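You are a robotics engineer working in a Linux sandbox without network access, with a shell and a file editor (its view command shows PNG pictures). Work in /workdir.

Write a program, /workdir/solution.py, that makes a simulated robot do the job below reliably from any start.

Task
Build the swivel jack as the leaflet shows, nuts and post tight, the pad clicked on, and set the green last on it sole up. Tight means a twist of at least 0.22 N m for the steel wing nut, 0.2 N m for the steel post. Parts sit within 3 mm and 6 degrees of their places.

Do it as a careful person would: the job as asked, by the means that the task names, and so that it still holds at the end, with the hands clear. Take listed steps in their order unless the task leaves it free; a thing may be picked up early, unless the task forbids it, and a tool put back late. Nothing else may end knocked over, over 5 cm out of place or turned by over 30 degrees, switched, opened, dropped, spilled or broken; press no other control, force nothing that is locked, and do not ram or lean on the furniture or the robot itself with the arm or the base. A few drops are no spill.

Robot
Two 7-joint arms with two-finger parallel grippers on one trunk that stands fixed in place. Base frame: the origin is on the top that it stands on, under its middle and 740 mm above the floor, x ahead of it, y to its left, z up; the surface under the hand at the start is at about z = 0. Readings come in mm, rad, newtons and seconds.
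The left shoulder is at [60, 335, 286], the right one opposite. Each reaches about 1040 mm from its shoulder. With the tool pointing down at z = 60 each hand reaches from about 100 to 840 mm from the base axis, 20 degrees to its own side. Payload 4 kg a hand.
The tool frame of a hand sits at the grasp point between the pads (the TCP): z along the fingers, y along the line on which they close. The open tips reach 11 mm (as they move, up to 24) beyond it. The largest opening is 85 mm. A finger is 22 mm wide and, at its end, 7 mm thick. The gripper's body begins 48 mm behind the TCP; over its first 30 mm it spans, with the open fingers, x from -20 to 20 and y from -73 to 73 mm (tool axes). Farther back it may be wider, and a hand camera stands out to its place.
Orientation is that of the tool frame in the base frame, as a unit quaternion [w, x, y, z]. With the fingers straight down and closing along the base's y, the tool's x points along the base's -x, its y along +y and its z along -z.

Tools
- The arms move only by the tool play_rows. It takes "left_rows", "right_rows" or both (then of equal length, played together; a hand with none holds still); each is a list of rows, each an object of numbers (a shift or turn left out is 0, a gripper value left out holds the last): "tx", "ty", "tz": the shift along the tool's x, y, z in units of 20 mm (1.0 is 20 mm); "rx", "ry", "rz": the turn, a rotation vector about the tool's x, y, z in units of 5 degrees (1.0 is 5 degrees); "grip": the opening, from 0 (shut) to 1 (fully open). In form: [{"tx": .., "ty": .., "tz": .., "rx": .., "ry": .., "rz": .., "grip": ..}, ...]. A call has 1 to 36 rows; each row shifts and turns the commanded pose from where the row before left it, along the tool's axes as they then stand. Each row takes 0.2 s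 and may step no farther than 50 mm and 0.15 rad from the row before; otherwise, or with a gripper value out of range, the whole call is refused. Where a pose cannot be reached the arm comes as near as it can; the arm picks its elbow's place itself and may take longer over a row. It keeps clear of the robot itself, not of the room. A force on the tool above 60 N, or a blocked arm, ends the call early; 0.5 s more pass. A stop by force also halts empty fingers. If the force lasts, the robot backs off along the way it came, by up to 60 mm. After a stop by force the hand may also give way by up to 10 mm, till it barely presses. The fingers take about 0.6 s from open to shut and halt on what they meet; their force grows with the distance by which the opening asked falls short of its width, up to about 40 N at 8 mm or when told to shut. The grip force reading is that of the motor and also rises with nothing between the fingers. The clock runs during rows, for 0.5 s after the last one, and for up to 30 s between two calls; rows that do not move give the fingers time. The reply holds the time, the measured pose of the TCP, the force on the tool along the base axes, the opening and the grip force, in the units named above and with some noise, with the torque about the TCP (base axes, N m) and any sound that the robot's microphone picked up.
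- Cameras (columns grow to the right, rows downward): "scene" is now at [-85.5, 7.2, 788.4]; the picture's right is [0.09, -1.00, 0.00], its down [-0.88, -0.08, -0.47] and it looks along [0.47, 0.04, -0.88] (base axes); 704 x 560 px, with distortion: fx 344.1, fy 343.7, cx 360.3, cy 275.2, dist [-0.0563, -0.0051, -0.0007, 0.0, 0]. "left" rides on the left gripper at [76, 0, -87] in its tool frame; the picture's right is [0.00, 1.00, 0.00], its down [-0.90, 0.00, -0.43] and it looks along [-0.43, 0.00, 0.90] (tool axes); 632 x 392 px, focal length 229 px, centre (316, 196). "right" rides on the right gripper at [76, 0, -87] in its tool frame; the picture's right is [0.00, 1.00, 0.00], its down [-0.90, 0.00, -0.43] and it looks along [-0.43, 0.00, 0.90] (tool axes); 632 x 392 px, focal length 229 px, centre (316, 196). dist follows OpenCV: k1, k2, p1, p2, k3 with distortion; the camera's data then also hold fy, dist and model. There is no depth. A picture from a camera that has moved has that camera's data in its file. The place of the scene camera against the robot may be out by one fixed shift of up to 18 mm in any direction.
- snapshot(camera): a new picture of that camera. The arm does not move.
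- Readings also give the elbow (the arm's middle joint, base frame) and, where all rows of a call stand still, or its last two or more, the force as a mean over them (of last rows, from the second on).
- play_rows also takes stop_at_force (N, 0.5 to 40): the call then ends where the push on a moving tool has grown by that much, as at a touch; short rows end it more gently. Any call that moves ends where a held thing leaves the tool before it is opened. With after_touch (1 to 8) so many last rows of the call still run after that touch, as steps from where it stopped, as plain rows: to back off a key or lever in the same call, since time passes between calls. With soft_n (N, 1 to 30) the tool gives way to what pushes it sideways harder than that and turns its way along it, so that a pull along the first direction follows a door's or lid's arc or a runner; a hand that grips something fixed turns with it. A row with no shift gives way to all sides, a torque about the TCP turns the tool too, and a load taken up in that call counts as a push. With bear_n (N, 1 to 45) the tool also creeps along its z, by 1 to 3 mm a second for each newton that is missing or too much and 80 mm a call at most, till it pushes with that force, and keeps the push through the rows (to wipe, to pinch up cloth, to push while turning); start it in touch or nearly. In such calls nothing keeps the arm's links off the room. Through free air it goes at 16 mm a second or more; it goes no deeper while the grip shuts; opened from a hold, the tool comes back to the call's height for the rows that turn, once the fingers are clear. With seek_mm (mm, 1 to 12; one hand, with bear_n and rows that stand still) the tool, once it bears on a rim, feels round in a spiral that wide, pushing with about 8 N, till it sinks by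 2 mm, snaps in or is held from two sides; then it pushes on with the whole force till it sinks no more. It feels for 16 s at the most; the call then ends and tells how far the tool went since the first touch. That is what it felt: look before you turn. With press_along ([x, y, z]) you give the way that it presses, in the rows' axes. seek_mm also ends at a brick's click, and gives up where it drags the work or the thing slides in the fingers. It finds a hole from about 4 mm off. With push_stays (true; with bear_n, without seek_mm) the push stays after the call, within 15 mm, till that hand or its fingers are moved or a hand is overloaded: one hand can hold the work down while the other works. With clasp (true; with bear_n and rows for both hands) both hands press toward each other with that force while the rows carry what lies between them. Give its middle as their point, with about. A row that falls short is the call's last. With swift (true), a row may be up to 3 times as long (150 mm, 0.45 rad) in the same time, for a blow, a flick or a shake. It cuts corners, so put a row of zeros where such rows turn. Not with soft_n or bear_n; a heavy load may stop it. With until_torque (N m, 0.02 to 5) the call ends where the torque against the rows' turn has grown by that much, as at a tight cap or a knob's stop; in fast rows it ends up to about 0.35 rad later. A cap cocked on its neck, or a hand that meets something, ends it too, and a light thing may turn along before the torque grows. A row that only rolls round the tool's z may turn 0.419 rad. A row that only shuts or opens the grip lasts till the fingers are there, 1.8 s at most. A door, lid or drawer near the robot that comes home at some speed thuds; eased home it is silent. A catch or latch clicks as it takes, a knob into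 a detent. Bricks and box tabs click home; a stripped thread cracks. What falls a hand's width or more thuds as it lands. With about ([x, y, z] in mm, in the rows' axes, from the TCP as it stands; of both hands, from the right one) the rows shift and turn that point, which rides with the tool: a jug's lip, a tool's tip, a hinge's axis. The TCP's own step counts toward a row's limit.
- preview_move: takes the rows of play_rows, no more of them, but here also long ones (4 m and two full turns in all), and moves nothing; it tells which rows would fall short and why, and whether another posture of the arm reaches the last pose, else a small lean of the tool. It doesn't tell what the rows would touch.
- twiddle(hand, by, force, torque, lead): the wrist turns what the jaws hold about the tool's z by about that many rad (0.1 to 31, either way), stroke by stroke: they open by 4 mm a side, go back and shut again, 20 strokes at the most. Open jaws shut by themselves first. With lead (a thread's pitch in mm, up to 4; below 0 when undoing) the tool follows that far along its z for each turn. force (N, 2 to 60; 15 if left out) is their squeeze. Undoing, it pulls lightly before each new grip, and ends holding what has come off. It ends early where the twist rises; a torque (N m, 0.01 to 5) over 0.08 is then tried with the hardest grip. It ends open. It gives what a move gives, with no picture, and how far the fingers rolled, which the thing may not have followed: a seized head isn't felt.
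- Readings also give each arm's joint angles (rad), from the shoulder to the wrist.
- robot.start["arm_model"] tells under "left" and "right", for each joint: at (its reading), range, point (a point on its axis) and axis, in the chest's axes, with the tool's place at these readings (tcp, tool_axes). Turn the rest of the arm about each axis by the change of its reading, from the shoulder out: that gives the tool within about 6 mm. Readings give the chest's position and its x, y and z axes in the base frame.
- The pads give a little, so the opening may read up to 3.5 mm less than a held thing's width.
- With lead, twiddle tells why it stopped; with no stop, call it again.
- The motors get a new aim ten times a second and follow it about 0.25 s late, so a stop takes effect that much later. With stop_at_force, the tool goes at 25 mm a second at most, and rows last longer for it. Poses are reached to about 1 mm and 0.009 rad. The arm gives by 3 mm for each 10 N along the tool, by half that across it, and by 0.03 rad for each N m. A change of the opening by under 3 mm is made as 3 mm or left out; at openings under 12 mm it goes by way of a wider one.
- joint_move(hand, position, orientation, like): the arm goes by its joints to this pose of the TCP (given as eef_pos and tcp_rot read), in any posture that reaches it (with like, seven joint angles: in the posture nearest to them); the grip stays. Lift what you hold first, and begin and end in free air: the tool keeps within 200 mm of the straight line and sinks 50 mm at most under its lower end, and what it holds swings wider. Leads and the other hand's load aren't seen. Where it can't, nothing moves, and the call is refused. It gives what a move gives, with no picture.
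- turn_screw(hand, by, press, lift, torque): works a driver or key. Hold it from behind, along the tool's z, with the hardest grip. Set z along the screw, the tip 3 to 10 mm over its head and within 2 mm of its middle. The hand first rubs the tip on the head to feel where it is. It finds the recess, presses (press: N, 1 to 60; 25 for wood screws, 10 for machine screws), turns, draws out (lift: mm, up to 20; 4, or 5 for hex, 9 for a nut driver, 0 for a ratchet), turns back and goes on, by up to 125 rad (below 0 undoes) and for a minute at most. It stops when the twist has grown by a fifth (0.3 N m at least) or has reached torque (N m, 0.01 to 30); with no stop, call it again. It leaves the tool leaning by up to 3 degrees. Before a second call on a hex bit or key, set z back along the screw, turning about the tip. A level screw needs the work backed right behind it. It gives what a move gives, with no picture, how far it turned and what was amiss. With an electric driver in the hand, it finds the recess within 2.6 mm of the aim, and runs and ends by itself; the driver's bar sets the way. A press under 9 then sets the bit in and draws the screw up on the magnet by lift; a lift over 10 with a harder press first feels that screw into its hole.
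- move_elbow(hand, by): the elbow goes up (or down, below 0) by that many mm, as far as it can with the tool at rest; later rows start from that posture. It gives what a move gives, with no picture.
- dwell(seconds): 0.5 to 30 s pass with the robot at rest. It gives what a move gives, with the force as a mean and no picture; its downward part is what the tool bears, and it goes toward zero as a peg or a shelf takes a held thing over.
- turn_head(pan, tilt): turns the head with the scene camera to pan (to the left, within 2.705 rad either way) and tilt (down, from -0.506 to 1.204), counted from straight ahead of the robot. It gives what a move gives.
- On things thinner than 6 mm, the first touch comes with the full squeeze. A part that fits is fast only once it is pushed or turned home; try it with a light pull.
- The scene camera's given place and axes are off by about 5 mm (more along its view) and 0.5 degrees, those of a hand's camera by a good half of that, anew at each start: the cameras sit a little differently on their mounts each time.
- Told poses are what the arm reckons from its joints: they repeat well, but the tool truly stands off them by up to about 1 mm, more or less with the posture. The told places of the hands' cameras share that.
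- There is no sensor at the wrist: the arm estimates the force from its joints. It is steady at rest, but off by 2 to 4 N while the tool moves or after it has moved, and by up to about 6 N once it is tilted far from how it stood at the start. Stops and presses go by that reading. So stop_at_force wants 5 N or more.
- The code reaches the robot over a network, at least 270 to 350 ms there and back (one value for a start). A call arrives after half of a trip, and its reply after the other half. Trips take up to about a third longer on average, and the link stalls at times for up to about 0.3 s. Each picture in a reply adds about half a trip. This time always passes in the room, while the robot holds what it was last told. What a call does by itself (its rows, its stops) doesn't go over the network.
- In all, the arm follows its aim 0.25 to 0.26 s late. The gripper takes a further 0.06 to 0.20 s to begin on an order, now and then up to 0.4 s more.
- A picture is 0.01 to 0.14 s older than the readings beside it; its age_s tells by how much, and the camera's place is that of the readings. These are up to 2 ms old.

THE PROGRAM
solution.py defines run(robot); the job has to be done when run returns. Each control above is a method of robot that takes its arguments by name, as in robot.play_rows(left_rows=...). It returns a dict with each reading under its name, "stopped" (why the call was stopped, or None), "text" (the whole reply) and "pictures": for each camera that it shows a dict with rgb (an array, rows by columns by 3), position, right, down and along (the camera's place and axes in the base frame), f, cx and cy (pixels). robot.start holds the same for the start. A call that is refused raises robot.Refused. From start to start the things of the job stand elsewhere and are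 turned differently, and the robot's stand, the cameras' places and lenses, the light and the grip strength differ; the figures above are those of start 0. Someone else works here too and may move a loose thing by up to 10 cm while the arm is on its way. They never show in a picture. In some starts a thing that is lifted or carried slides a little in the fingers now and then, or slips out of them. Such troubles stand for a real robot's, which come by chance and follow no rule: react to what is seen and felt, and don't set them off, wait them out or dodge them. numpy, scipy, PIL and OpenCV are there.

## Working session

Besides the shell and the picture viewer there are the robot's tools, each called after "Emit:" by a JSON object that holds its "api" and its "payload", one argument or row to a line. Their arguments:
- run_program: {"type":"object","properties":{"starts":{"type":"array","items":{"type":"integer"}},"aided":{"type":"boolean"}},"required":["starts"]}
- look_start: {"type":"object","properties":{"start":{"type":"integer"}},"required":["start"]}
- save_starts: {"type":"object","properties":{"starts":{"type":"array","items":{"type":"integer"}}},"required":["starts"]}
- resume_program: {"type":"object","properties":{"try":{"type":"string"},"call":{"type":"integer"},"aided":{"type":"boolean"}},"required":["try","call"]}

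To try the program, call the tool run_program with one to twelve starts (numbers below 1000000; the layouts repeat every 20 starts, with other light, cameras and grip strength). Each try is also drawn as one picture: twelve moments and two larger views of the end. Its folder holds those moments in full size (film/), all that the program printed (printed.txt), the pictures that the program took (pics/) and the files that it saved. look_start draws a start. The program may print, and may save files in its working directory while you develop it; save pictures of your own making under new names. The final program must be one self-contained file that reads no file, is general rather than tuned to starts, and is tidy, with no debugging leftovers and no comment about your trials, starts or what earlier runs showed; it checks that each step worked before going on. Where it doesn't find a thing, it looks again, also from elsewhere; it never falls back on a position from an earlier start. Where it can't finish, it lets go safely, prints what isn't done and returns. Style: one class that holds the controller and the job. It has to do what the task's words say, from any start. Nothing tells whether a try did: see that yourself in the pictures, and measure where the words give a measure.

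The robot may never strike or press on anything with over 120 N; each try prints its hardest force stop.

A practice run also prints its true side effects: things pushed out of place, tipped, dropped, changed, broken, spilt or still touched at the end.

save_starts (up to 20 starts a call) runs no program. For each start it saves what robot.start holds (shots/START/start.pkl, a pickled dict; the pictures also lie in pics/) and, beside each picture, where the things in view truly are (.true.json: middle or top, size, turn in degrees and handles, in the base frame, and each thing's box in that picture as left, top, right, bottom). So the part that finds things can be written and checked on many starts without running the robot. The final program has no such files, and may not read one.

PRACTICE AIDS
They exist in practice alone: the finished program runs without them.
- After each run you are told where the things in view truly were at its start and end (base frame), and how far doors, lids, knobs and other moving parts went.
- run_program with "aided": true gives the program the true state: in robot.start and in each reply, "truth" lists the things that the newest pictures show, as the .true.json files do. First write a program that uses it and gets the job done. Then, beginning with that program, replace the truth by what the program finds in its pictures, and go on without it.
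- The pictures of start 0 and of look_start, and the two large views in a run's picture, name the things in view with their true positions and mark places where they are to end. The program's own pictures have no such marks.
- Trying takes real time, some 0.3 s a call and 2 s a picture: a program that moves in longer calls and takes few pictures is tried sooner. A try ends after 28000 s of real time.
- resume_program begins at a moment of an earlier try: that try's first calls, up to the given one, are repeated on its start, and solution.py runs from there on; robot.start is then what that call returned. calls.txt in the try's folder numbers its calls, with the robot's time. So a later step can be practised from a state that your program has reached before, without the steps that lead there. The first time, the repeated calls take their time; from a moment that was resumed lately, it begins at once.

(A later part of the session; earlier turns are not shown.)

Emit:
{"api": "run_program", "payload": {
  "starts": [40,41,42,43,44,45,46,47,48,49],
  "aided": true
}}

```text
start 40: the program ran to its end; ended at 1437 s after 703 calls; force stops 0; side effects: none; picture: runs/024_start40/film.png
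truly, at the start (base frame, mm): spindle foot middle [253.0, 258.0, 40.0], turned -90.0 degrees; steel washer middle [223.0, 435.0, 22.0], turned -90.0 degrees; steel washer middle [273.0, 435.0, 22.0], turned -90.0 degrees; index block middle [284.0, 389.0, 25.0], turned 85.0 degrees; brass bearing ring middle [174.0, -301.0, 16.0], turned -48.0 degrees; swivel arm middle [398.0, 169.0, 63.0], turned 105.0 degrees; black collar middle [276.0, -253.0, 16.0], turned 170.0 degrees; brass last pin middle [438.0, -127.0, 33.0], turned -90.0 degrees; red index pin middle [484.0, -180.0, 26.0], turned 165.0 degrees; long toe sleeve middle [491.0, -234.0, 29.0], turned 31.0 degrees; yellow spacer middle [233.0, -118.0, 17.0], turned -162.0 degrees; yellow spacer middle [334.0, -100.0, 17.0], turned -7.0 degrees; toe saddle middle [447.0, -74.0, 23.0], turned -14.0 degrees; green last middle [441.0, 410.0, 66.0], turned 121.0 degrees; steel wing nut middle [184.0, -101.0, 21.0], turned 176.0 degrees; steel wing nut middle [342.0, -334.0, 21.0], turned -126.0 degrees
truly, at the end (base frame, mm): spindle foot middle [251.0, 132.0, 52.0], turned -90.0 degrees; steel washer middle [305.0, 133.0, 36.0], turned -90.0 degrees; steel washer middle [199.0, 133.0, 36.0], turned -90.0 degrees; index block middle [251.0, 45.0, 37.0], turned 90.0 degrees; brass bearing ring middle [251.0, 132.0, 46.0], turned -47.0 degrees; swivel arm middle [251.0, 65.0, 101.0], turned -90.0 degrees; black collar middle [251.0, 132.0, 68.0], turned 170.0 degrees; brass last pin middle [251.0, 133.0, 107.0], turned -89.0 degrees; red index pin middle [252.0, 44.0, 60.0], turned 169.0 degrees; long toe sleeve middle [252.0, -7.0, 93.0], turned 31.0 degrees; yellow spacer middle [252.0, -8.0, 127.0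], turned -163.0 degrees; green last middle [250.0, 68.0, 154.0], turned -91.0 degrees; steel wing nut middle [304.0, 133.0, 48.0], turned 122.0 degrees; steel wing nut middle [198.0, 133.0, 48.0], turned 101.0 degrees; steel post middle [251.0, 132.0, 86.0], turned 31.0 degrees; far heel margin middle [342.0, -823.0, 186.0], turned to 74.5 degrees (shut 0.0, open 80.0)
truly, parts that move: far heel margin turns from 0 (shut) to 80 (open) degrees: 74.5 at the start, 74.5 to 74.5 on the way, 74.5 at the end
The jack is built and the last sits on it.

start 41: the program ran to its end; ended at 1457 s after 707 calls; force stops 0; side effects: none; picture: runs/024_start41/film.png
truly, at the start (base frame, mm): spindle foot middle [253.0, 408.0, 40.0], turned -90.0 degrees; steel washer middle [223.0, 585.0, 22.0], turned -90.0 degrees; steel washer middle [273.0, 585.0, 22.0], turned -90.0 degrees; index block middle [191.0, 535.0, 25.0], turned 109.0 degrees; brass bearing ring middle [189.0, -191.0, 16.0], turned 155.0 degrees; swivel arm middle [415.0, 213.0, 63.0], turned 93.0 degrees; black collar middle [171.0, -39.0, 16.0], turned -178.0 degrees; brass last pin middle [438.0, 23.0, 33.0], turned -90.0 degrees; red index pin middle [384.0, -153.0, 21.0], turned 61.0 degrees; long toe sleeve middle [404.0, -23.0, 41.0], turned 28.0 degrees; yellow spacer middle [253.0, -52.0, 17.0], turned -32.0 degrees; yellow spacer middle [20.0, 110.0, 5.0], turned -37.0 degrees; toe saddle middle [416.0, -83.0, 23.0], turned 39.0 degrees; green last middle [469.0, 516.0, 66.0], turned -14.0 degrees; steel wing nut middle [288.0, -167.0, 21.0], turned 27.0 degrees; steel wing nut middle [309.0, -3.0, 21.0], turned -1.0 degrees
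truly, at the end (base frame, mm): spindle foot middle [251.0, 283.0, 52.0], turned -90.0 degrees; steel washer middle [198.0, 283.0, 36.0], turned -90.0 degrees; steel washer middle [304.0, 283.0, 36.0], turned -90.0 degrees; index block middle [251.0, 195.0, 37.0], turned 90.0 degrees; brass bearing ring middle [251.0, 283.0, 46.0], turned 110.0 degrees; swivel arm middle [252.0, 215.0, 101.0], turned -90.0 degrees; black collar middle [252.0, 283.0, 68.0], turned -179.0 degrees; brass last pin middle [252.0, 283.0, 107.0], turned -75.0 degrees; red index pin middle [251.0, 195.0, 60.0], turned 80.0 degrees; long toe sleeve middle [252.0, 143.0, 93.0], turned 25.0 degrees; green last middle [252.0, 218.0, 154.0], turned -90.0 degrees; steel wing nut middle [304.0, 283.0, 48.0], turned -38.0 degrees; steel wing nut middle [198.0, 283.0, 48.0], turned -4.0 degrees; steel post middle [251.0, 283.0, 86.0], turned 14.0 degrees; far heel margin middle [342.0, -673.0, 186.0], turned to 74.5 degrees (shut 0.0, open 80.0); near heel margin middle [283.0, -673.0, 186.0], turned to 77.1 degrees (shut 0.0, open 80.0)
truly, parts that move: far heel margin turns from 0 (shut) to 80 (open) degrees: 74.5 at the start, 74.5 to 74.5 on the way, 74.5 at the end; near heel margin turns from 0 (shut) to 80 (open) degrees: 77.1 at the start, 77.1 to 77.1 on the way, 77.1 at the end
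The jack is built and the last sits on it.

start 42: the program ran to its end; ended at 1342 s after 706 calls; force stops 0; side effects: none; picture: runs/024_start42/film.png
truly, at the start (base frame, mm): spindle foot middle [303.0, 308.0, 40.0], turned -90.0 degrees; steel washer middle [273.0, 485.0, 22.0], turned -90.0 degrees; steel washer middle [323.0, 485.0, 22.0], turned -90.0 degrees; index block middle [353.0, 411.0, 25.0], turned 78.0 degrees; brass bearing ring middle [140.0, -190.0, 4.0], turned 14.0 degrees; swivel arm middle [414.0, 97.0, 63.0], turned -88.0 degrees; black collar middle [366.0, -189.0, 16.0], turned 121.0 degrees; brass last pin middle [488.0, -77.0, 33.0], turned -90.0 degrees; red index pin middle [492.0, -191.0, 21.0], turned -62.0 degrees; long toe sleeve middle [481.0, -36.0, 41.0], turned 68.0 degrees; yellow spacer middle [167.0, 37.0, 5.0], turned -38.0 degrees; yellow spacer middle [211.0, -114.0, 12.0], turned -67.0 degrees; toe saddle middle [432.0, -296.0, 23.0], turned -80.0 degrees; green last middle [459.0, 377.0, 66.0], turned -90.0 degrees; steel wing nut middle [326.0, -71.0, 20.0], turned 73.0 degrees; steel wing nut middle [283.0, -163.0, 20.0], turned 56.0 degrees
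truly, at the end (base frame, mm): spindle foot middle [301.0, 183.0, 52.0], turned -90.0 degrees; steel washer middle [354.0, 183.0, 36.0], turned -89.0 degrees; steel washer middle [248.0, 183.0, 36.0], turned -90.0 degrees; index block middle [301.0, 95.0, 37.0], turned -90.0 degrees; brass bearing ring middle [301.0, 183.0, 46.0], turned 14.0 degrees; swivel arm middle [301.0, 115.0, 101.0], turned -90.0 degrees; black collar middle [301.0, 183.0, 68.0], turned 120.0 degrees; brass last pin middle [302.0, 183.0, 107.0], turned -91.0 degrees; red index pin middle [301.0, 95.0, 60.0], turned -55.0 degrees; long toe sleeve middle [301.0, 42.0, 93.0], turned 68.0 degrees; yellow spacer middle [301.0, 43.0, 127.0], turned -39.0 degrees; yellow spacer middle [301.0, 42.0, 137.0], turned -59.0 degrees; green last middle [301.0, 118.0, 154.0], turned -90.0 degrees; steel wing nut middle [354.0, 183.0, 48.0], turned 132.0 degrees; steel wing nut middle [248.0, 183.0, 48.0], turned 99.0 degrees; steel post middle [301.0, 183.0, 86.0], turned 42.0 degrees
The jack is built and the last sits on it.

start 43: the program ran to its end; ended at 1321 s after 693 calls; force stops 0; side effects: none; picture: runs/024_start43/film.png
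truly, at the start (base frame, mm): spindle foot middle [303.0, 308.0, 40.0], turned -90.0 degrees; steel washer middle [273.0, 485.0, 22.0], turned -90.0 degrees; steel washer middle [323.0, 485.0, 22.0], turned -90.0 degrees; index block middle [203.0, 499.0, 22.0], turned -42.0 degrees; brass bearing ring middle [125.0, -200.0, 4.0], turned -74.0 degrees; swivel arm middle [432.0, 156.0, 63.0], turned 77.0 degrees; black collar middle [384.0, -256.0, 16.0], turned 90.0 degrees; brass last pin middle [488.0, -77.0, 33.0], turned -90.0 degrees; red index pin middle [519.0, -160.0, 21.0], turned 169.0 degrees; long toe sleeve middle [472.0, -351.0, 10.0], turned 176.0 degrees; yellow spacer middle [387.0, -183.0, 17.0], turned 138.0 degrees; yellow spacer middle [112.0, 39.0, 5.0], turned -146.0 degrees; toe saddle middle [502.0, -245.0, 23.0], turned -29.0 degrees; green last middle [502.0, 475.0, 66.0], turned -54.0 degrees; steel wing nut middle [230.0, -98.0, 21.0], turned 16.0 degrees; steel wing nut middle [238.0, -157.0, 21.0], turned 98.0 degrees
truly, at the end (base frame, mm): spindle foot middle [301.0, 182.0, 52.0], turned -90.0 degrees; steel washer middle [248.0, 183.0, 36.0], turned -90.0 degrees; steel washer middle [354.0, 183.0, 36.0], turned -91.0 degrees; index block middle [301.0, 95.0, 37.0], turned -90.0 degrees; brass bearing ring middle [301.0, 182.0, 46.0], turned -74.0 degrees; swivel arm middle [301.0, 115.0, 101.0], turned -90.0 degrees; black collar middle [301.0, 183.0, 68.0], turned 90.0 degrees; brass last pin middle [301.0, 182.0, 107.0], turned -90.0 degrees; red index pin middle [301.0, 95.0, 60.0], turned 63.0 degrees; long toe sleeve middle [302.0, 43.0, 93.0], turned -128.0 degrees; yellow spacer middle [301.0, 43.0, 127.0], turned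 138.0 degrees; yellow spacer middle [301.0, 42.0, 137.0], turned -146.0 degrees; green last middle [300.0, 117.0, 154.0], turned -90.0 degrees; steel wing nut middle [248.0, 183.0, 48.0], turned 115.0 degrees; steel wing nut middle [354.0, 183.0, 48.0], turned 130.0 degrees; steel post middle [301.0, 182.0, 86.0], turned -68.0 degrees
The jack is built and the last sits on it.

start 44: the program ran to its end; ended at 1911 s after 871 calls; force stops 0; side effects: none; picture: runs/024_start44/film.png
truly, at the start (base frame, mm): spindle foot middle [253.0, 358.0, 40.0], turned -90.0 degrees; steel washer middle [273.0, 535.0, 22.0], turned -90.0 degrees; index block middle [185.0, 457.0, 25.0], turned 72.0 degrees; brass bearing ring middle [73.0, -210.0, 4.0], turned -42.0 degrees; swivel arm middle [416.0, 91.0, 63.0], turned 121.0 degrees; black collar middle [273.0, -222.0, 16.0], turned -90.0 degrees; brass last pin middle [438.0, -27.0, 33.0], turned -90.0 degrees; red index pin middle [483.0, -160.0, 15.0], turned 86.0 degrees; long toe sleeve middle [530.0, -80.0, 10.0], turned -91.0 degrees; yellow spacer middle [130.0, -112.0, 5.0], turned 125.0 degrees; yellow spacer middle [157.0, -28.0, 11.0], turned -140.0 degrees; toe saddle middle [348.0, -81.0, 23.0], turned -138.0 degrees; green last middle [409.0, 427.0, 66.0], turned -90.0 degrees; steel wing nut middle [228.0, -29.0, 20.0], turned -39.0 degrees; steel wing nut middle [274.0, -86.0, 20.0], turned 166.0 degrees; steel post middle [338.0, -144.0, 26.0], turned 89.0 degrees
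truly, at the end (base frame, mm): spindle foot middle [251.0, 233.0, 52.0], turned -90.0 degrees; steel washer middle [304.0, 233.0, 36.0], turned -90.0 degrees; steel washer middle [198.0, 233.0, 36.0], turned -173.0 degrees; index block middle [250.0, 145.0, 37.0], turned -90.0 degrees; brass bearing ring middle [251.0, 233.0, 46.0], turned -72.0 degrees; swivel arm middle [250.0, 166.0, 101.0], turned -90.0 degrees; black collar middle [251.0, 234.0, 68.0], turned -90.0 degrees; brass last pin middle [251.0, 234.0, 107.0], turned -91.0 degrees; red index pin middle [251.0, 145.0, 60.0], turned 10.0 degrees; long toe sleeve middle [251.0, 94.0, 93.0], turned -173.0 degrees; yellow spacer middle [251.0, 94.0, 127.0], turned 125.0 degrees; yellow spacer middle [250.0, 94.0, 137.0], turned -145.0 degrees; green last middle [251.0, 169.0, 154.0], turned -90.0 degrees; steel wing nut middle [304.0, 233.0, 48.0], turned 46.0 degrees; steel wing nut middle [198.0, 233.0, 48.0], turned -124.0 degrees; steel post middle [251.0, 233.0, 86.0], turned 147.0 degrees
The jack is built and the last sits on it.

start 45: the program ran to its end; ended at 1416 s after 735 calls; force stops 0; side effects: none; picture: runs/024_start45/film.png
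truly, at the start (base frame, mm): spindle foot middle [253.0, 358.0, 40.0], turned -90.0 degrees; steel washer middle [223.0, 535.0, 22.0], turned -90.0 degrees; steel washer middle [273.0, 535.0, 22.0], turned -90.0 degrees; index block middle [202.0, 483.0, 25.0], turned -77.0 degrees; brass bearing ring middle [223.0, -224.0, 16.0], turned -76.0 degrees; swivel arm middle [412.0, 219.0, 63.0], turned -71.0 degrees; black collar middle [128.0, -82.0, 4.0], turned -153.0 degrees; brass last pin middle [438.0, -27.0, 33.0], turned -90.0 degrees; red index pin middle [395.0, 27.0, 21.0], turned 122.0 degrees; long toe sleeve middle [407.0, 80.0, 41.0], turned -92.0 degrees; yellow spacer middle [292.0, -224.0, 17.0], turned -34.0 degrees; yellow spacer middle [251.0, -4.0, 17.0], turned 40.0 degrees; toe saddle middle [441.0, -272.0, 16.0], turned -171.0 degrees; green last middle [406.0, 499.0, 66.0], turned 100.0 degrees; steel wing nut middle [132.0, 22.0, 9.0], turned 178.0 degrees; steel wing nut middle [206.0, -60.0, 21.0], turned 149.0 degrees
truly, at the end (base frame, mm): spindle foot middle [251.0, 233.0, 52.0], turned -90.0 degrees; steel washer middle [198.0, 233.0, 36.0], turned -90.0 degrees; steel washer middle [303.0, 233.0, 36.0], turned -90.0 degrees; index block middle [250.0, 144.0, 37.0], turned -90.0 degrees; brass bearing ring middle [251.0, 233.0, 46.0], turned -136.0 degrees; swivel arm middle [251.0, 166.0, 101.0], turned -90.0 degrees; black collar middle [251.0, 233.0, 68.0], turned -152.0 degrees; brass last pin middle [251.0, 233.0, 107.0], turned -89.0 degrees; red index pin middle [251.0, 145.0, 60.0], turned 81.0 degrees; long toe sleeve middle [251.0, 93.0, 93.0], turned -93.0 degrees; green last middle [250.0, 168.0, 154.0], turned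 -90.0 degrees; steel wing nut middle [198.0, 233.0, 48.0], turned -124.0 degrees; steel wing nut middle [304.0, 233.0, 48.0], turned -142.0 degrees; steel post middle [251.0, 233.0, 86.0], turned -136.0 degrees; far heel margin middle [342.0, -723.0, 186.0], turned to 74.5 degrees (shut 0.0, open 80.0); near heel margin middle [283.0, -723.0, 186.0], turned to 77.1 degrees (shut 0.0, open 80.0)
truly, parts that move: far heel margin turns from 0 (shut) to 80 (open) degrees: 74.5 at the start, 74.5 to 74.5 on the way, 74.5 at the end; near heel margin turns from 0 (shut) to 80 (open) degrees: 77.1 at the start, 77.1 to 77.1 on the way, 77.1 at the end
The jack is built and the last sits on it.

start 46: the program ran to its end; ended at 1566 s after 758 calls; force stops 0; side effects: none; picture: runs/024_start46/film.png
truly, at the start (base frame, mm): spindle foot middle [303.0, 308.0, 40.0], turned -90.0 degrees; steel washer middle [273.0, 485.0, 22.0], turned -90.0 degrees; steel washer middle [323.0, 485.0, 22.0], turned -90.0 degrees; index block middle [452.0, 281.0, 25.0], turned -102.0 degrees; brass bearing ring middle [119.0, -194.0, 4.0], turned 24.0 degrees; swivel arm middle [428.0, 133.0, 63.0], turned -99.0 degrees; black collar middle [334.0, -95.0, 16.0], turned 118.0 degrees; brass last pin middle [488.0, -77.0, 33.0], turned -90.0 degrees; red index pin middle [461.0, -268.0, 21.0], turned 82.0 degrees; long toe sleeve middle [419.0, -166.0, 41.0], turned -69.0 degrees; yellow spacer middle [273.0, -94.0, 17.0], turned 101.0 degrees; yellow spacer middle [107.0, 37.0, 5.0], turned 67.0 degrees; toe saddle middle [436.0, -87.0, 23.0], turned -27.0 degrees; green last middle [518.0, 468.0, 66.0], turned 81.0 degrees; steel wing nut middle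 [200.0, 21.0, 9.0], turned -45.0 degrees; steel wing nut middle [339.0, -274.0, 21.0], turned -58.0 degrees
truly, at the end (base frame, mm): spindle foot middle [301.0, 182.0, 52.0], turned -90.0 degrees; steel washer middle [354.0, 183.0, 36.0], turned -90.0 degrees; steel washer middle [248.0, 183.0, 36.0], turned -91.0 degrees; index block middle [302.0, 95.0, 37.0], turned -90.0 degrees; brass bearing ring middle [300.0, 182.0, 46.0], turned 25.0 degrees; swivel arm middle [301.0, 114.0, 101.0], turned -90.0 degrees; black collar middle [301.0, 182.0, 68.0], turned 123.0 degrees; brass last pin middle [301.0, 182.0, 107.0], turned -90.0 degrees; red index pin middle [302.0, 94.0, 60.0], turned 76.0 degrees; long toe sleeve middle [302.0, 42.0, 93.0], turned -69.0 degrees; green last middle [299.0, 117.0, 154.0], turned -91.0 degrees; steel wing nut middle [248.0, 183.0, 48.0], turned -68.0 degrees; steel wing nut middle [354.0, 183.0, 48.0], turned -48.0 degrees; steel post middle [301.0, 182.0, 86.0], turned -103.0 degrees; near heel margin middle [333.0, -773.0, 186.0], turned to 77.1 degrees (shut 0.0, open 80.0); far heel margin middle [392.0, -773.0, 186.0], turned to 74.5 degrees (shut 0.0, open 80.0)
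truly, parts that move: near heel margin turns from 0 (shut) to 80 (open) degrees: 77.1 at the start, 77.1 to 77.1 on the way, 77.1 at the end; far heel margin turns from 0 (shut) to 80 (open) degrees: 74.5 at the start, 74.5 to 74.5 on the way, 74.5 at the end
The jack is built and the last sits on it.

start 47: the program ran to its end; ended at 1554 s after 742 calls; force stops 0; side effects: none; picture: runs/024_start47/film.png
truly, at the start (base frame, mm): spindle foot middle [303.0, 308.0, 40.0], turned -90.0 degrees; steel washer middle [273.0, 485.0, 22.0], turned -90.0 degrees; steel washer middle [323.0, 485.0, 22.0], turned -90.0 degrees; index block middle [294.0, 551.0, 20.0], turned -111.0 degrees; brass bearing ring middle [219.0, -253.0, 16.0], turned -170.0 degrees; swivel arm middle [472.0, 150.0, 63.0], turned -97.0 degrees; black collar middle [339.0, -246.0, 16.0], turned 148.0 degrees; brass last pin middle [488.0, -77.0, 33.0], turned -90.0 degrees; red index pin middle [415.0, 4.0, 21.0], turned 166.0 degrees; long toe sleeve middle [430.0, -115.0, 41.0], turned -136.0 degrees; yellow spacer middle [344.0, -39.0, 17.0], turned -4.0 degrees; yellow spacer middle [204.0, -63.0, 5.0], turned -145.0 degrees; toe saddle middle [486.0, -265.0, 23.0], turned -35.0 degrees; green last middle [424.0, 480.0, 66.0], turned 93.0 degrees; steel wing nut middle [156.0, -126.0, 8.0], turned -112.0 degrees; steel wing nut middle [265.0, -58.0, 20.0], turned 36.0 degrees
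truly, at the end (base frame, mm): spindle foot middle [302.0, 183.0, 52.0], turned -90.0 degrees; steel washer middle [248.0, 183.0, 36.0], turned -87.0 degrees; steel washer middle [354.0, 183.0, 36.0], turned -96.0 degrees; index block middle [301.0, 95.0, 37.0], turned -90.0 degrees; brass bearing ring middle [302.0, 184.0, 46.0], turned -171.0 degrees; swivel arm middle [301.0, 116.0, 101.0], turned -90.0 degrees; black collar middle [302.0, 183.0, 68.0], turned 147.0 degrees; brass last pin middle [302.0, 183.0, 107.0], turned -92.0 degrees; red index pin middle [301.0, 95.0, 60.0], turned -101.0 degrees; long toe sleeve middle [301.0, 43.0, 93.0], turned -135.0 degrees; yellow spacer middle [300.0, 43.0, 127.0], turned -135.0 degrees; green last middle [302.0, 118.0, 154.0], turned -89.0 degrees; steel wing nut middle [354.0, 183.0, 48.0], turned 134.0 degrees; steel wing nut middle [248.0, 183.0, 48.0], turned 113.0 degrees; steel post middle [302.0, 183.0, 86.0], turned 37.0 degrees; near heel margin middle [334.0, -773.0, 186.0], turned to 77.1 degrees (shut 0.0, open 80.0)
truly, parts that move: near heel margin turns from 0 (shut) to 80 (open) degrees: 77.1 at the start, 77.1 to 77.1 on the way, 77.1 at the end
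The jack is built and the last sits on it.

start 48: the program ran to its end; ended at 1004 s after 450 calls; force stops 0; side effects: none; picture: runs/024_start48/film.png
truly, at the start (base frame, mm): spindle foot middle [253.0, 308.0, 40.0], turned -90.0 degrees; steel washer middle [273.0, 485.0, 22.0], turned -90.0 degrees; index block middle [176.0, 440.0, 25.0], turned 102.0 degrees; brass bearing ring middle [15.0, -203.0, 4.0], turned 137.0 degrees; swivel arm middle [420.0, 179.0, 63.0], turned 116.0 degrees; black collar middle [158.0, -75.0, 11.0], turned -78.0 degrees; brass last pin middle [438.0, -77.0, 33.0], turned -90.0 degrees; red index pin middle [371.0, 24.0, 21.0], turned -78.0 degrees; long toe sleeve middle [420.0, -290.0, 41.0], turned -41.0 degrees; yellow spacer middle [254.0, -301.0, 17.0], turned -91.0 degrees; yellow spacer middle [294.0, -176.0, 17.0], turned 151.0 degrees; toe saddle middle [473.0, -221.0, 23.0], turned 16.0 degrees; green last middle [453.0, 507.0, 66.0], turned 62.0 degrees; steel wing nut middle [123.0, -11.0, 9.0], turned 61.0 degrees; steel wing nut middle [185.0, -150.0, 21.0], turned -175.0 degrees; steel post middle [304.0, -57.0, 26.0], turned 77.0 degrees
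truly, at the end (base frame, mm): spindle foot middle [251.0, 183.0, 52.0], turned -90.0 degrees; steel washer middle [303.0, 183.0, 36.0], turned -90.0 degrees; index block middle [250.0, 94.0, 37.0], turned 90.0 degrees; brass bearing ring middle [15.0, -203.0, 4.0], turned 137.0 degrees; swivel arm middle [420.0, 178.0, 63.0], turned 116.0 degrees; black collar middle [157.0, -75.0, 11.0], turned -78.0 degrees; red index pin middle [371.0, 25.0, 21.0], turned -78.0 degrees; long toe sleeve middle [420.0, -290.0, 41.0], turned -41.0 degrees; yellow spacer middle [254.0, -301.0, 17.0], turned -91.0 degrees; yellow spacer middle [294.0, -176.0, 17.0], turned 151.0 degrees; toe saddle middle [473.0, -221.0, 23.0], turned 16.0 degrees; green last middle [453.0, 506.0, 66.0], turned 62.0 degrees; steel wing nut middle [216.0, -168.0, 23.0], turned 89.0 degrees; steel wing nut middle [198.0, 183.0, 48.0], turned 57.0 degrees; steel post middle [304.0, -57.0, 26.0], turned 77.0 degrees; rubber toe pad middle [360.0, -224.0, 18.0], turned 149.0 degrees
Stopped because the wing nut could not be picked up. Not fitted: last, swivel arm, saddle, pad, index pin, bearing ring, spacer, brass pin, collar, sleeve, post, wing nut.

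start 49: the program ran to its end; ended at 1501 s after 732 calls; force stops 0; side effects: none; picture: runs/024_start49/film.png
truly, at the start (base frame, mm): spindle foot middle [253.0, 258.0, 40.0], turned -90.0 degrees; steel washer middle [223.0, 435.0, 22.0], turned -90.0 degrees; steel washer middle [273.0, 435.0, 22.0], turned -90.0 degrees; index block middle [246.0, 476.0, 25.0], turned 84.0 degrees; brass bearing ring middle [177.0, -299.0, 16.0], turned -169.0 degrees; swivel arm middle [405.0, 150.0, 63.0], turned -98.0 degrees; black collar middle [98.0, -205.0, 4.0], turned -60.0 degrees; brass last pin middle [438.0, -127.0, 33.0], turned -90.0 degrees; red index pin middle [465.0, -225.0, 21.0], turned 45.0 degrees; long toe sleeve middle [440.0, -82.0, 41.0], turned 67.0 degrees; yellow spacer middle [178.0, -113.0, 17.0], turned -95.0 degrees; yellow spacer middle [161.0, -211.0, 13.0], turned 104.0 degrees; toe saddle middle [444.0, -312.0, 23.0], turned -55.0 degrees; green last middle [456.0, 440.0, 66.0], turned 134.0 degrees; steel wing nut middle [313.0, -310.0, 21.0], turned -155.0 degrees; steel wing nut middle [279.0, -247.0, 21.0], turned -169.0 degrees
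truly, at the end (base frame, mm): spindle foot middle [251.0, 133.0, 52.0], turned -90.0 degrees; steel washer middle [304.0, 133.0, 36.0], turned -90.0 degrees; steel washer middle [199.0, 133.0, 36.0], turned -91.0 degrees; index block middle [251.0, 45.0, 37.0], turned 90.0 degrees; brass bearing ring middle [250.0, 132.0, 46.0], turned 145.0 degrees; swivel arm middle [251.0, 65.0, 101.0], turned -90.0 degrees; black collar middle [251.0, 132.0, 68.0], turned -46.0 degrees; brass last pin middle [251.0, 133.0, 107.0], turned -89.0 degrees; red index pin middle [251.0, 45.0, 60.0], turned 98.0 degrees; long toe sleeve middle [252.0, -7.0, 93.0], turned 66.0 degrees; green last middle [250.0, 68.0, 154.0], turned -91.0 degrees; steel wing nut middle [304.0, 133.0, 48.0], turned -62.0 degrees; steel wing nut middle [198.0, 133.0, 48.0], turned 168.0 degrees; steel post middle [251.0, 133.0, 86.0], turned -26.0 degrees; far heel margin middle [342.0, -823.0, 186.0], turned to 74.5 degrees (shut 0.0, open 80.0); near heel margin middle [284.0, -823.0, 186.0], turned to 77.1 degrees (shut 0.0, open 80.0)
truly, parts that move: far heel margin turns from 0 (shut) to 80 (open) degrees: 74.5 at the start, 74.5 to 74.5 on the way, 74.5 at the end; near heel margin turns from 0 (shut) to 80 (open) degrees: 77.1 at the start, 77.1 to 77.1 on the way, 77.1 at the end
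The jack is built and the last sits on it.
```

```bash
cd /workdir && cp -r src src_024 && grep -n "=====" runs/024_start48/log.txt; for n in 40 41 42 43 44 45 46 47 48 49; do echo "== $n"; grep -E "SLID|take .*False|put_down .*True|shift|perch|rescue|seated.*False|screw_on.*False|slide_in.*False|left the tool|blocked|leant" runs/024_start$n/log.txt | cut -c1-130 | head -24; done; cat dev/lq.sh
```

```text
28:===== survey  done at call 36 t 63.5
55:===== fit_part index block done at call 52 t 105.9
81:===== fit_part spindle foot done at call 68 t 129.0
117:===== fit_part washer done at call 94 t 167.4
152:===== fit_part washer done at call 120 t 206.0
338:===== fit_part wing nut done at call 279 t 598.1
== 40
    take <wing nut [ 179.7 -107.7   24.2    4.3  155.2   87.8] s0.36> <plan left c0.9 at[180.4 -95.   37. ] lean114 slant7 open56>
#457 t948 c0  right_rows=3 p[127.2, -87.6, 65.8] F[-0.4, -0.4, 0.6] M[0.01, 0.06, -0.03] w0.0 g32.4 q[0.8, 0.5, -0.6, 2.4, 0.7, 0.
    take <post [127.7 -87.8  39.7   0.1  -0.1   0. ] s0.52> <plan right c1.3 at[127.4 -87.8  25.9] lean0 slant0 open43.4> -> False
== 41
    shift <wing nut [ 388.6  383.2   24.4 -118.9  -25.1   14.2] s0.35> -> None 
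    regard swivel arm SLID [-0.1 -0.7 -0.2] turn 0.6 sup 0.34
== 42
#165 t286 c0  left_rows=3 p[336.1, -72.0, 77.6] F[0.8, -0.1, 2.4] M[0.0, -0.06, -0.1] w0.0 g26.1 q[0.5, 1.1, -0.8, 1.1, 0.3, 1.5, 
    take <wing nut [320.6 -67.3  64.5 101.6  75.1  42.9] s0.39> <plan left c6.3 at[336.5 -71.8  38.2] lean90 slant31 open56> -> Fa
    regard sleeve SLID [-0.2 -1.   0.6] turn 0.2 sup 0.61
== 43
    regard spindle foot SLID [-0.4 -0.7 -0.6] turn 0.3 sup 0.50
    slide_in left . [ 301.7  118.9   76.7  120.8 -120.7   12.9] -> False 
    regard swivel arm SLID [ 5.9 -1.1  4.4] turn -9.4 sup 0.56
    regard collar SLID [-1.1 -0.6 -0.2] turn -0.9 sup 0.58
== 44
    regard washer SLID [-0.8  1.   0.9] turn -4.8 sup 0.48
    shift <wing nut [ 293.7  -26.1   24.4 -120.3   15.    -8.5] s0.28> -> None 
    take <wing nut [309.7   2.2  12.1  -0.   -0.  167.3] s0.41> <plan right c1.7 at[309.7   2.2  40.4] lean0 slant0 open56> -> Fal
    shift <wing nut [ 236.2  -85.5   24.4 -121.     2.9   -1.6] s0.37> -> None 
    shift <wing nut [238.1 -68.3  24.4 119.5 -21.4 -12.1] s0.24> -> None 
    shift <wing nut [238.2 -68.8  24.4 119.7 -20.1 -11.4] s0.24> -> None 
    regard swivel arm SLID [0.  0.8 1.6] turn 0.0 sup 0.43
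== 45
    shift <wing nut [ 234.4 -117.    20.4    2.7  126.   126. ] s0.44> -> None 
    regard bearing ring SLID [-0.1 -0.3 -1.5] turn -0.3 sup 0.65
    regard brass pin SLID [ 0.5 -0.  -0.3] turn 3.0 sup 0.60
== 46
    shift <wing nut [ 322.5 -180.3   20.3   85.   -34.8  -34.8] s0.54> -> None 
    regard swivel arm SLID [-0.1 -0.5  0.6] turn 0.5 sup 0.35
    regard index pin SLID [ 1.2  0.9 -0.7] turn 0.7 sup 0.71
    regard brass pin SLID [-0.9  0.7 -0.6] turn -2.1 sup 0.48
== 47
#48 t116 c0  left_rows=14 p[299.6, 160.6, 132.6] F[0.1, 1.3, -1.1] M[-0.22, -0.09, 0.01] w0.0 g20.5 q[-0.1, 0.3, -0.8, 2.3, 0.4, 0
    rescue left <index block [299.1 159.3 106.9  -2.1   1.3  87.3] s0.39> . -> False 
    regard spindle foot SLID [-1.  -0.9 -0.1] turn 0.0 sup 0.48
    regard swivel arm SLID [-0.5 -1.   0.7] turn 0.1 sup 0.47
    regard index pin SLID [ 1.3  1.1 -1.4] turn 1.0 sup 0.56
    regard brass pin SLID [2.  0.4 1.9] turn 4.2 sup 0.41
== 48
    shift <wing nut [ 201.6 -152.    20.4   80.8   47.1   47.1] s0.25> -> None 
    shift <wing nut [ 179.8  476.4   30.8  110.1 -108.9  -31. ] s0.22> -> None 
    shift <wing nut [ 179.6  476.4   31.3  110.9 -109.7  -32.2] s0.22> -> None 
    shift <wing nut [ 179.4  476.1   31.5  112.4 -109.8  -30.7] s0.21> -> None 
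    shift <wing nut [184.2 475.9  24.3  91.1 -91.9 -52. ] s0.22> -> None 
== 49
    rescue left <post [ 255.9 -345.5   12.    -0.     0.    -1.4] s0.38> . -> False 
#!/bin/bash
# lq.sh run from to [width] : compact log
awk -v a=$2 -v b=$3 '/^#[0-9]+ /{n=substr($1,2)+0} n>=a && n<=b' /workdir/runs/$1/log.txt | grep -vE "^    confirm.*True|pic[0-9]+$|approach.*None|^    fit_part" | sed -E 's/ (l|r)(eft|ight)_rows=/ \1/; s/ q\[[^]]*\]//; s/, /,/g; s/  +/ /g; s/ g[0-9.]+//; s/ c0//; s/ M\[[^,]*,[^,]*,([^]]*)\]/ Mz\1/; s/stopped in row ([0-9]+) \([a-z]* hand\):/r\1/; s/; the commanded pose.*//; s/stop_at_force/sf/; s/until_torque/ut/; s/the torque grew by the amount asked/TORQUE/; s/\[ /[/g; s/take <.*> ->/take ->/; s/ -?0\. -?0\. / /g' | cut -c1-${4:-170}
```

```bash
cd /workdir && dev/lq.sh 024_start48 279 450 170 | grep -vE "^#[0-9]+ t[0-9]+ +(snapshot|preview)" | head -150
```

```text
 refit_bed [-0.4 -0. -0.2] yaw-0.03 sup0.38 True
 refit wing nut [-0.2 -0.1 -0. ] sup0.32
 seated <wing nut [198.1 183. 38. -122. ] s0.34> right [198.7 183.1 38.1 -121.9] -> True 
===== fit_part wing nut done at call 279 t 598.1
#280 t601 move_elbow hand=right by=100.67377917772043 p[198.4,182.9,121.4] F[0.7,0.4,-3.2] Mz-0.07 w46.1 
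#282 t606 r16 p[373.4,-235.7,155.6] F[-0.1,0.4,-0.7] Mz-0.31 w85.1 
#285 t611 r12 p[223.2,-138.7,155.1] F[0.5,0.0,-1.6] Mz-0.12 w85.1 
 spot -> None <wing nut [213.5 -160.6 24.4 118.8 26.1 14.7] s0.33>
#288 t621 r12 p[334.3,-639.0,290.6] F[0.5,0.8,-2.6] Mz-0.15 w85.1 
#290 t625 r10 p[428.3,-744.4,331.1] F[-1.1,1.7,-0.9] Mz0.01 w85.1 
#291 t631 joint_move hand=right p[428.3,-744.2,330.3] F[-0.4,1.3,-1.9] Mz0.09 w85.1 
 untwist right 1.80 -> True 
#293 t635 r10 p[333.5,-639.2,290.1] F[0.4,0.7,-1.3] Mz-0.2 w85.1 
#295 t641 l19 p[223.4,-171.7,102.6] F[1.9,0.4,-1.3] Mz-0.1 w85.1 
 approach <wing nut [213.1 -160.3 24.4 118.8 26. 14.7] s0.38> . -> <plan left c7.1 at[218.7 -172.3 38.3] lean102 slant19 open56> 
#298 t646 l14 sf=9 p[220.0,-171.9,38.2] F[1.7,0.5,-0.6] Mz-0.01 w56.0 
#299 t648 l1 p[220.1,-171.8,38.3] F[1.8,0.5,-0.5] Mz0.01 w38.0 
 held wing nut w38.0 in_hand [1.5 0.2 19.5] seems [1.3 -0.1 -1.5] turn 2.4
#301 t650 l3 p[219.8,-173.0,78.1] F[2.6,-1.4,-0.9] Mz-0.13 w38.0 
 take -> True 
#303 t657 l20 p[205.9,-168.2,67.6] F[4.7,0.5,-0.5] Mz-0.15 w38.0 
#304 t658 l3 p[205.2,-168.4,38.8] F[4.1,0.3,-1.9] Mz-0.06 w38.0 
#305 t660 l6 sf=6 p[205.1,-168.3,32.7] F[3.7,-0.2,-1.2] Mz0.06 w38.0 
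 lower h=0.6 of 4 off(tool) [0.7 -0.2]
 set_down left . [204.9 -168.5 32.1 -151.1 0. -97.8] -> True 
#306 t662 l1 p[205.1,-168.2,32.6] F[4.3,-0.2,-0.4] Mz0.05 w46.8 
#307 t663 l3 p[205.1,-168.3,75.3] F[3.4,0.5,-1.0] Mz-0.15 w46.8 
#309 t667 l10 p[223.8,-167.5,104.2] F[1.9,-0.7,-1.6] Mz0.01 w85.1 
 confirm <wing nut [223.5 -168.4 12.2 90.3] s0.38> . -> False by [0. 0. 0.]
#312 t674 l19 p[336.5,638.6,289.8] F[2.5,-0.8,0.6] Mz-0.06 w85.1 
#314 t678 r12 p[212.5,-179.2,171.2] F[1.3,0.1,0.5] Mz-0.1 w85.1 
#317 t682 r12 p[213.8,-157.6,170.6] F[1.0,1.2,-1.3] Mz-0.31 w85.1 
#320 t687 r6 p[208.1,-168.2,170.5] F[0.3,-0.1,-0.8] Mz-0.1 w85.1 
#323 t692 r9 p[223.3,-139.4,155.9] F[-0.7,0.1,-0.4] Mz0.06 w85.1 
#326 t697 r3 p[100.3,-176.3,170.2] F[0.5,2.3,-0.4] Mz-0.23 w85.1 
 spot -> None <wing nut [218.4 -168.2 32.8 110.2 -125.3 -17.7] s0.23>
#329 t708 r12 p[204.8,-179.1,170.6] F[0.5,2.0,0.3] Mz-0.1 w85.1 
#332 t713 r12 p[204.2,-156.8,171.3] F[1.0,0.5,-1.4] Mz-0.24 w85.1 
#335 t717 r6 p[200.2,-168.4,170.8] F[1.5,0.8,-2.6] Mz-0.25 w85.1 
#338 t723 r9 p[223.2,-138.6,155.4] F[-3.2,1.8,-1.6] Mz-0.07 w85.1 
#341 t727 r3 p[100.6,-176.0,170.7] F[-0.9,2.1,-1.3] Mz-0.13 w85.1 
#344 t732 r6 p[256.4,12.5,168.9] F[-0.8,0.5,-1.8] Mz-0.06 w85.1 
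#347 t741 r9 p[372.8,-235.4,155.0] F[-1.5,-0.7,-1.8] Mz-0.2 w85.1 
#350 t748 r14 p[259.5,-356.5,169.6] F[0.6,0.1,-0.4] Mz-0.08 w85.1 
#353 t756 r9 p[445.2,-144.2,149.0] F[0.6,-1.1,-0.4] Mz-0.2 w85.1 
#356 t760 r6 p[464.8,-193.3,148.8] F[-0.5,-1.4,0.4] Mz-0.13 w85.1 
#359 t765 r11 p[135.3,12.3,169.6] F[0.4,-0.6,-1.6] Mz0.02 w85.1 
#362 t771 r5 p[353.9,11.8,155.0] F[1.6,0.9,0.1] Mz-0.37 w85.1 
#365 t780 r10 p[373.3,-415.4,155.4] F[-0.1,-1.3,-1.3] Mz-0.19 w85.1 
#367 t786 c2 move_elbow hand=right by=91.55811187694172 p[373.5,-415.2,155.2] F[0.8,-0.8,-1.0] Mz-0.15 w85.1 
#369 t790 r15 p[335.9,-639.9,290.1] F[-1.8,1.1,-1.6] Mz-0.2 w85.1 
#371 t794 l12 p[260.4,241.6,169.8] F[2.0,-0.2,-0.2] Mz-0.11 w85.1 
#374 t800 l3 p[129.0,215.6,168.7] F[2.6,-1.1,-0.9] Mz-0.06 w85.1 
#377 t808 l11 p[131.7,488.9,163.9] F[2.2,-0.1,0.9] Mz0.03 w85.1 
#380 t813 l1 p[132.4,490.3,163.6] F[1.6,-0.6,0.0] Mz-0.05 w85.1 
#383 t821 l12 p[405.6,233.2,168.4] F[1.6,-0.9,-0.6] Mz-0.06 w85.1 
 spot -> None <wing nut [174.7 480.3 32. 108.7 109.4 25.6] s0.25>
#386 t832 l8 p[183.3,479.3,105.7] F[1.0,-1.7,0.4] Mz-0.04 w85.1 
 confirm <wing nut [174.7 480.3 32. 108.7 109.4 25.6] s0.25> . -> False by [0. 0. 0.]
#389 t839 l10 p[131.5,528.6,155.3] F[2.2,-1.7,-1.5] Mz0.13 w85.1 
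#392 t841 l1 p[131.8,527.3,156.3] F[1.7,-1.0,-1.0] Mz0.04 w85.1 
 spot -> None <wing nut [179.8 476.4 30.8 110.1 -108.9 -31. ] s0.22>
 shun left [177.3 484.4 39.3 111.6 111.6 -27.8] -> None 
#395 t855 l26 p[176.8,483.9,88.9] F[1.9,-1.8,-0.1] Mz-0.03 w28.8 
#396 t858 l11 sf=9 p[177.3,484.0,39.1] F[1.5,-0.6,-0.3] Mz0.03 w28.8 
#397 t859 l1 p[177.4,483.9,39.3] F[1.5,-0.6,-0.3] Mz0.04 w0.0 
#398 t862 l8 sf=14 p[177.5,485.1,79.5] F[1.5,-1.4,0.3] Mz-0.24 w0.0 
 shift <wing nut [179.8 476.4 30.8 110.1 -108.9 -31. ] s0.22> -> None 
#400 t868 l26 p[126.4,524.1,156.6] F[1.8,-0.3,0.0] Mz0.04 w85.1 
#403 t871 l1 p[126.4,524.1,156.6] F[2.2,-0.3,0.0] Mz0.02 w85.1 
 spot -> None <wing nut [179.4 476.3 31.3 111.4 -110. -31. ] s0.22>
#406 t881 l1 p[126.4,524.1,156.6] F[2.2,-0.3,-0.1] Mz0.03 w85.1 
#409 t883 l1 p[126.4,524.1,156.6] F[2.2,-0.3,-0.1] Mz0.03 w85.1 
 spot -> None <wing nut [179.6 476.4 31.3 110.9 -109.7 -32.2] s0.22>
 shun left [178. 478.1 39.3 140.6 81.2 -35.1] -> None 
#412 t899 l22 p[177.8,477.6,89.2] F[1.6,-0.4,0.1] Mz-0.01 w29.5 
#413 t902 l11 sf=9 p[178.1,478.1,39.6] F[1.6,-0.7,0.4] Mz0.02 w29.5 
#414 t903 l1 p[177.9,478.2,39.8] F[1.6,-0.1,0.5] Mz0.13 w0.0 
#415 t906 l8 sf=14 p[178.7,478.7,79.1] F[2.6,-0.8,-0.5] Mz-0.24 w0.0 
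 shift <wing nut [179.6 476.4 31.3 110.9 -109.7 -32.2] s0.22> -> None 
#417 t911 l22 p[126.2,525.3,156.5] F[1.4,-0.3,-1.5] Mz-0.08 w85.1 
 spot -> None <wing nut [184. 478.8 24.3 96.4 -84. -47.5] s0.20>
#420 t924 l1 p[127.8,525.5,156.3] F[2.5,-1.2,-1.6] Mz-0.08 w85.1 
#423 t926 l1 p[127.7,525.5,156.4] F[2.5,-1.2,-1.6] Mz-0.09 w85.1 
 spot -> None <wing nut [179.4 476.1 31.5 112.4 -109.8 -30.7] s0.21>
#426 t939 l15 p[335.3,639.4,290.0] F[1.8,-0.7,-0.7] Mz-0.15 w85.1 
 shun right [176.9 468.2 39.3 -111.6 -111.6 -27.8] -> None 
 shun left [177.7 486.7 38.7 136.5 104.8 -14.4] -> None 
#428 t942 l7 p[176.9,486.9,89.0] F[1.3,-0.2,0.3] Mz0.01 w33.7 
#429 t946 l12 sf=9 p[177.5,486.2,39.1] F[2.9,-0.9,-0.1] Mz0.07 w33.7 
#430 t947 l1 p[177.5,486.3,39.0] F[3.0,-0.8,-0.2] Mz0.07 w0.0 
#431 t950 l9 sf=14 p[177.6,487.3,78.8] F[0.9,-0.4,0.4] Mz-0.17 w0.0 
 shift <wing nut [179.4 476.1 31.5 112.4 -109.8 -30.7] s0.21> -> None 
#433 t955 l20 p[126.1,524.0,156.5] F[2.3,-1.2,-0.2] Mz0.02 w85.1 
 spot -> None <wing nut [184. 478.7 24.3 95.8 -85. -48.1] s0.20>
#436 t964 l1 p[127.0,526.1,156.4] F[3.0,-2.0,-1.0] Mz-0.03 w85.1 
 spot -> None <wing nut [184.2 475.9 24.3 91.1 -91.9 -52. ] s0.22>
 shun left [180.8 481.4 38.4 170. 45.6 -17.9] -> None 
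#439 t976 l14 p[180.8,481.6,87.7] F[1.7,-0.2,0.4] Mz-0.07 w46.4 
#440 t979 l11 sf=9 p[180.8,481.5,38.0] F[1.3,-0.2,-0.2] Mz-0.12 w46.4 
#441 t981 l1 p[180.9,481.5,38.2] F[1.2,-0.2,-0.2] Mz-0.12 w0.0 
#442 t983 l8 sf=14 p[180.4,481.7,78.1] F[0.5,-1.1,-0.2] Mz-0.13 w0.0 
 shift <wing nut [184.2 475.9 24.3 91.1 -91.9 -52. ] s0.22> -> None 
#444 t988 l14 p[127.4,523.6,156.2] F[1.8,-0.5,0.2] Mz-0.07 w84.8 
#447 t990 l1 p[127.6,523.8,156.2] F[2.0,-0.6,0.0] Mz-0.08 w84.8 
 spot -> None <wing nut [179.7 476.3 30.9 109.9 -109.5 -31. ] s0.22>
Traceback (most recent call last):
 File "solution.py",line 2160,in traced
 try: build()
 ~~~~~^^
 File "solution.py",line 2040,in build
 self.fit_part("wing nut",self.place_on(stud,0,0,24,9,**screwed))
 ~~~~~~~~~~~~~^^^^^^^^^^^^^^^^^^^^^^^^^^^^^^^^^^^^^^^^^^^^^^^^^^^^^^^^^
 File "solution.py",line 2119,in f
 r=g(*a,**k); extra=''
 File "solution.py",line 1936,in fit_part
 thing,plan = self.fetch(name,place,near)
 ~~~~~~~~~~^^^^^^^^^^^^^^^^^^^
 File "solution.py",line 1930,in fetch
 raise RuntimeError(f"the {name} could not be picked up")
RuntimeError: the wing nut could not be picked up

#450 t1004 l15 p[335.0,640.3,288.9] F[1.1,-1.1,0.1] Mz0.01 w84.8 
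end 450 cpu 197.479743153
```

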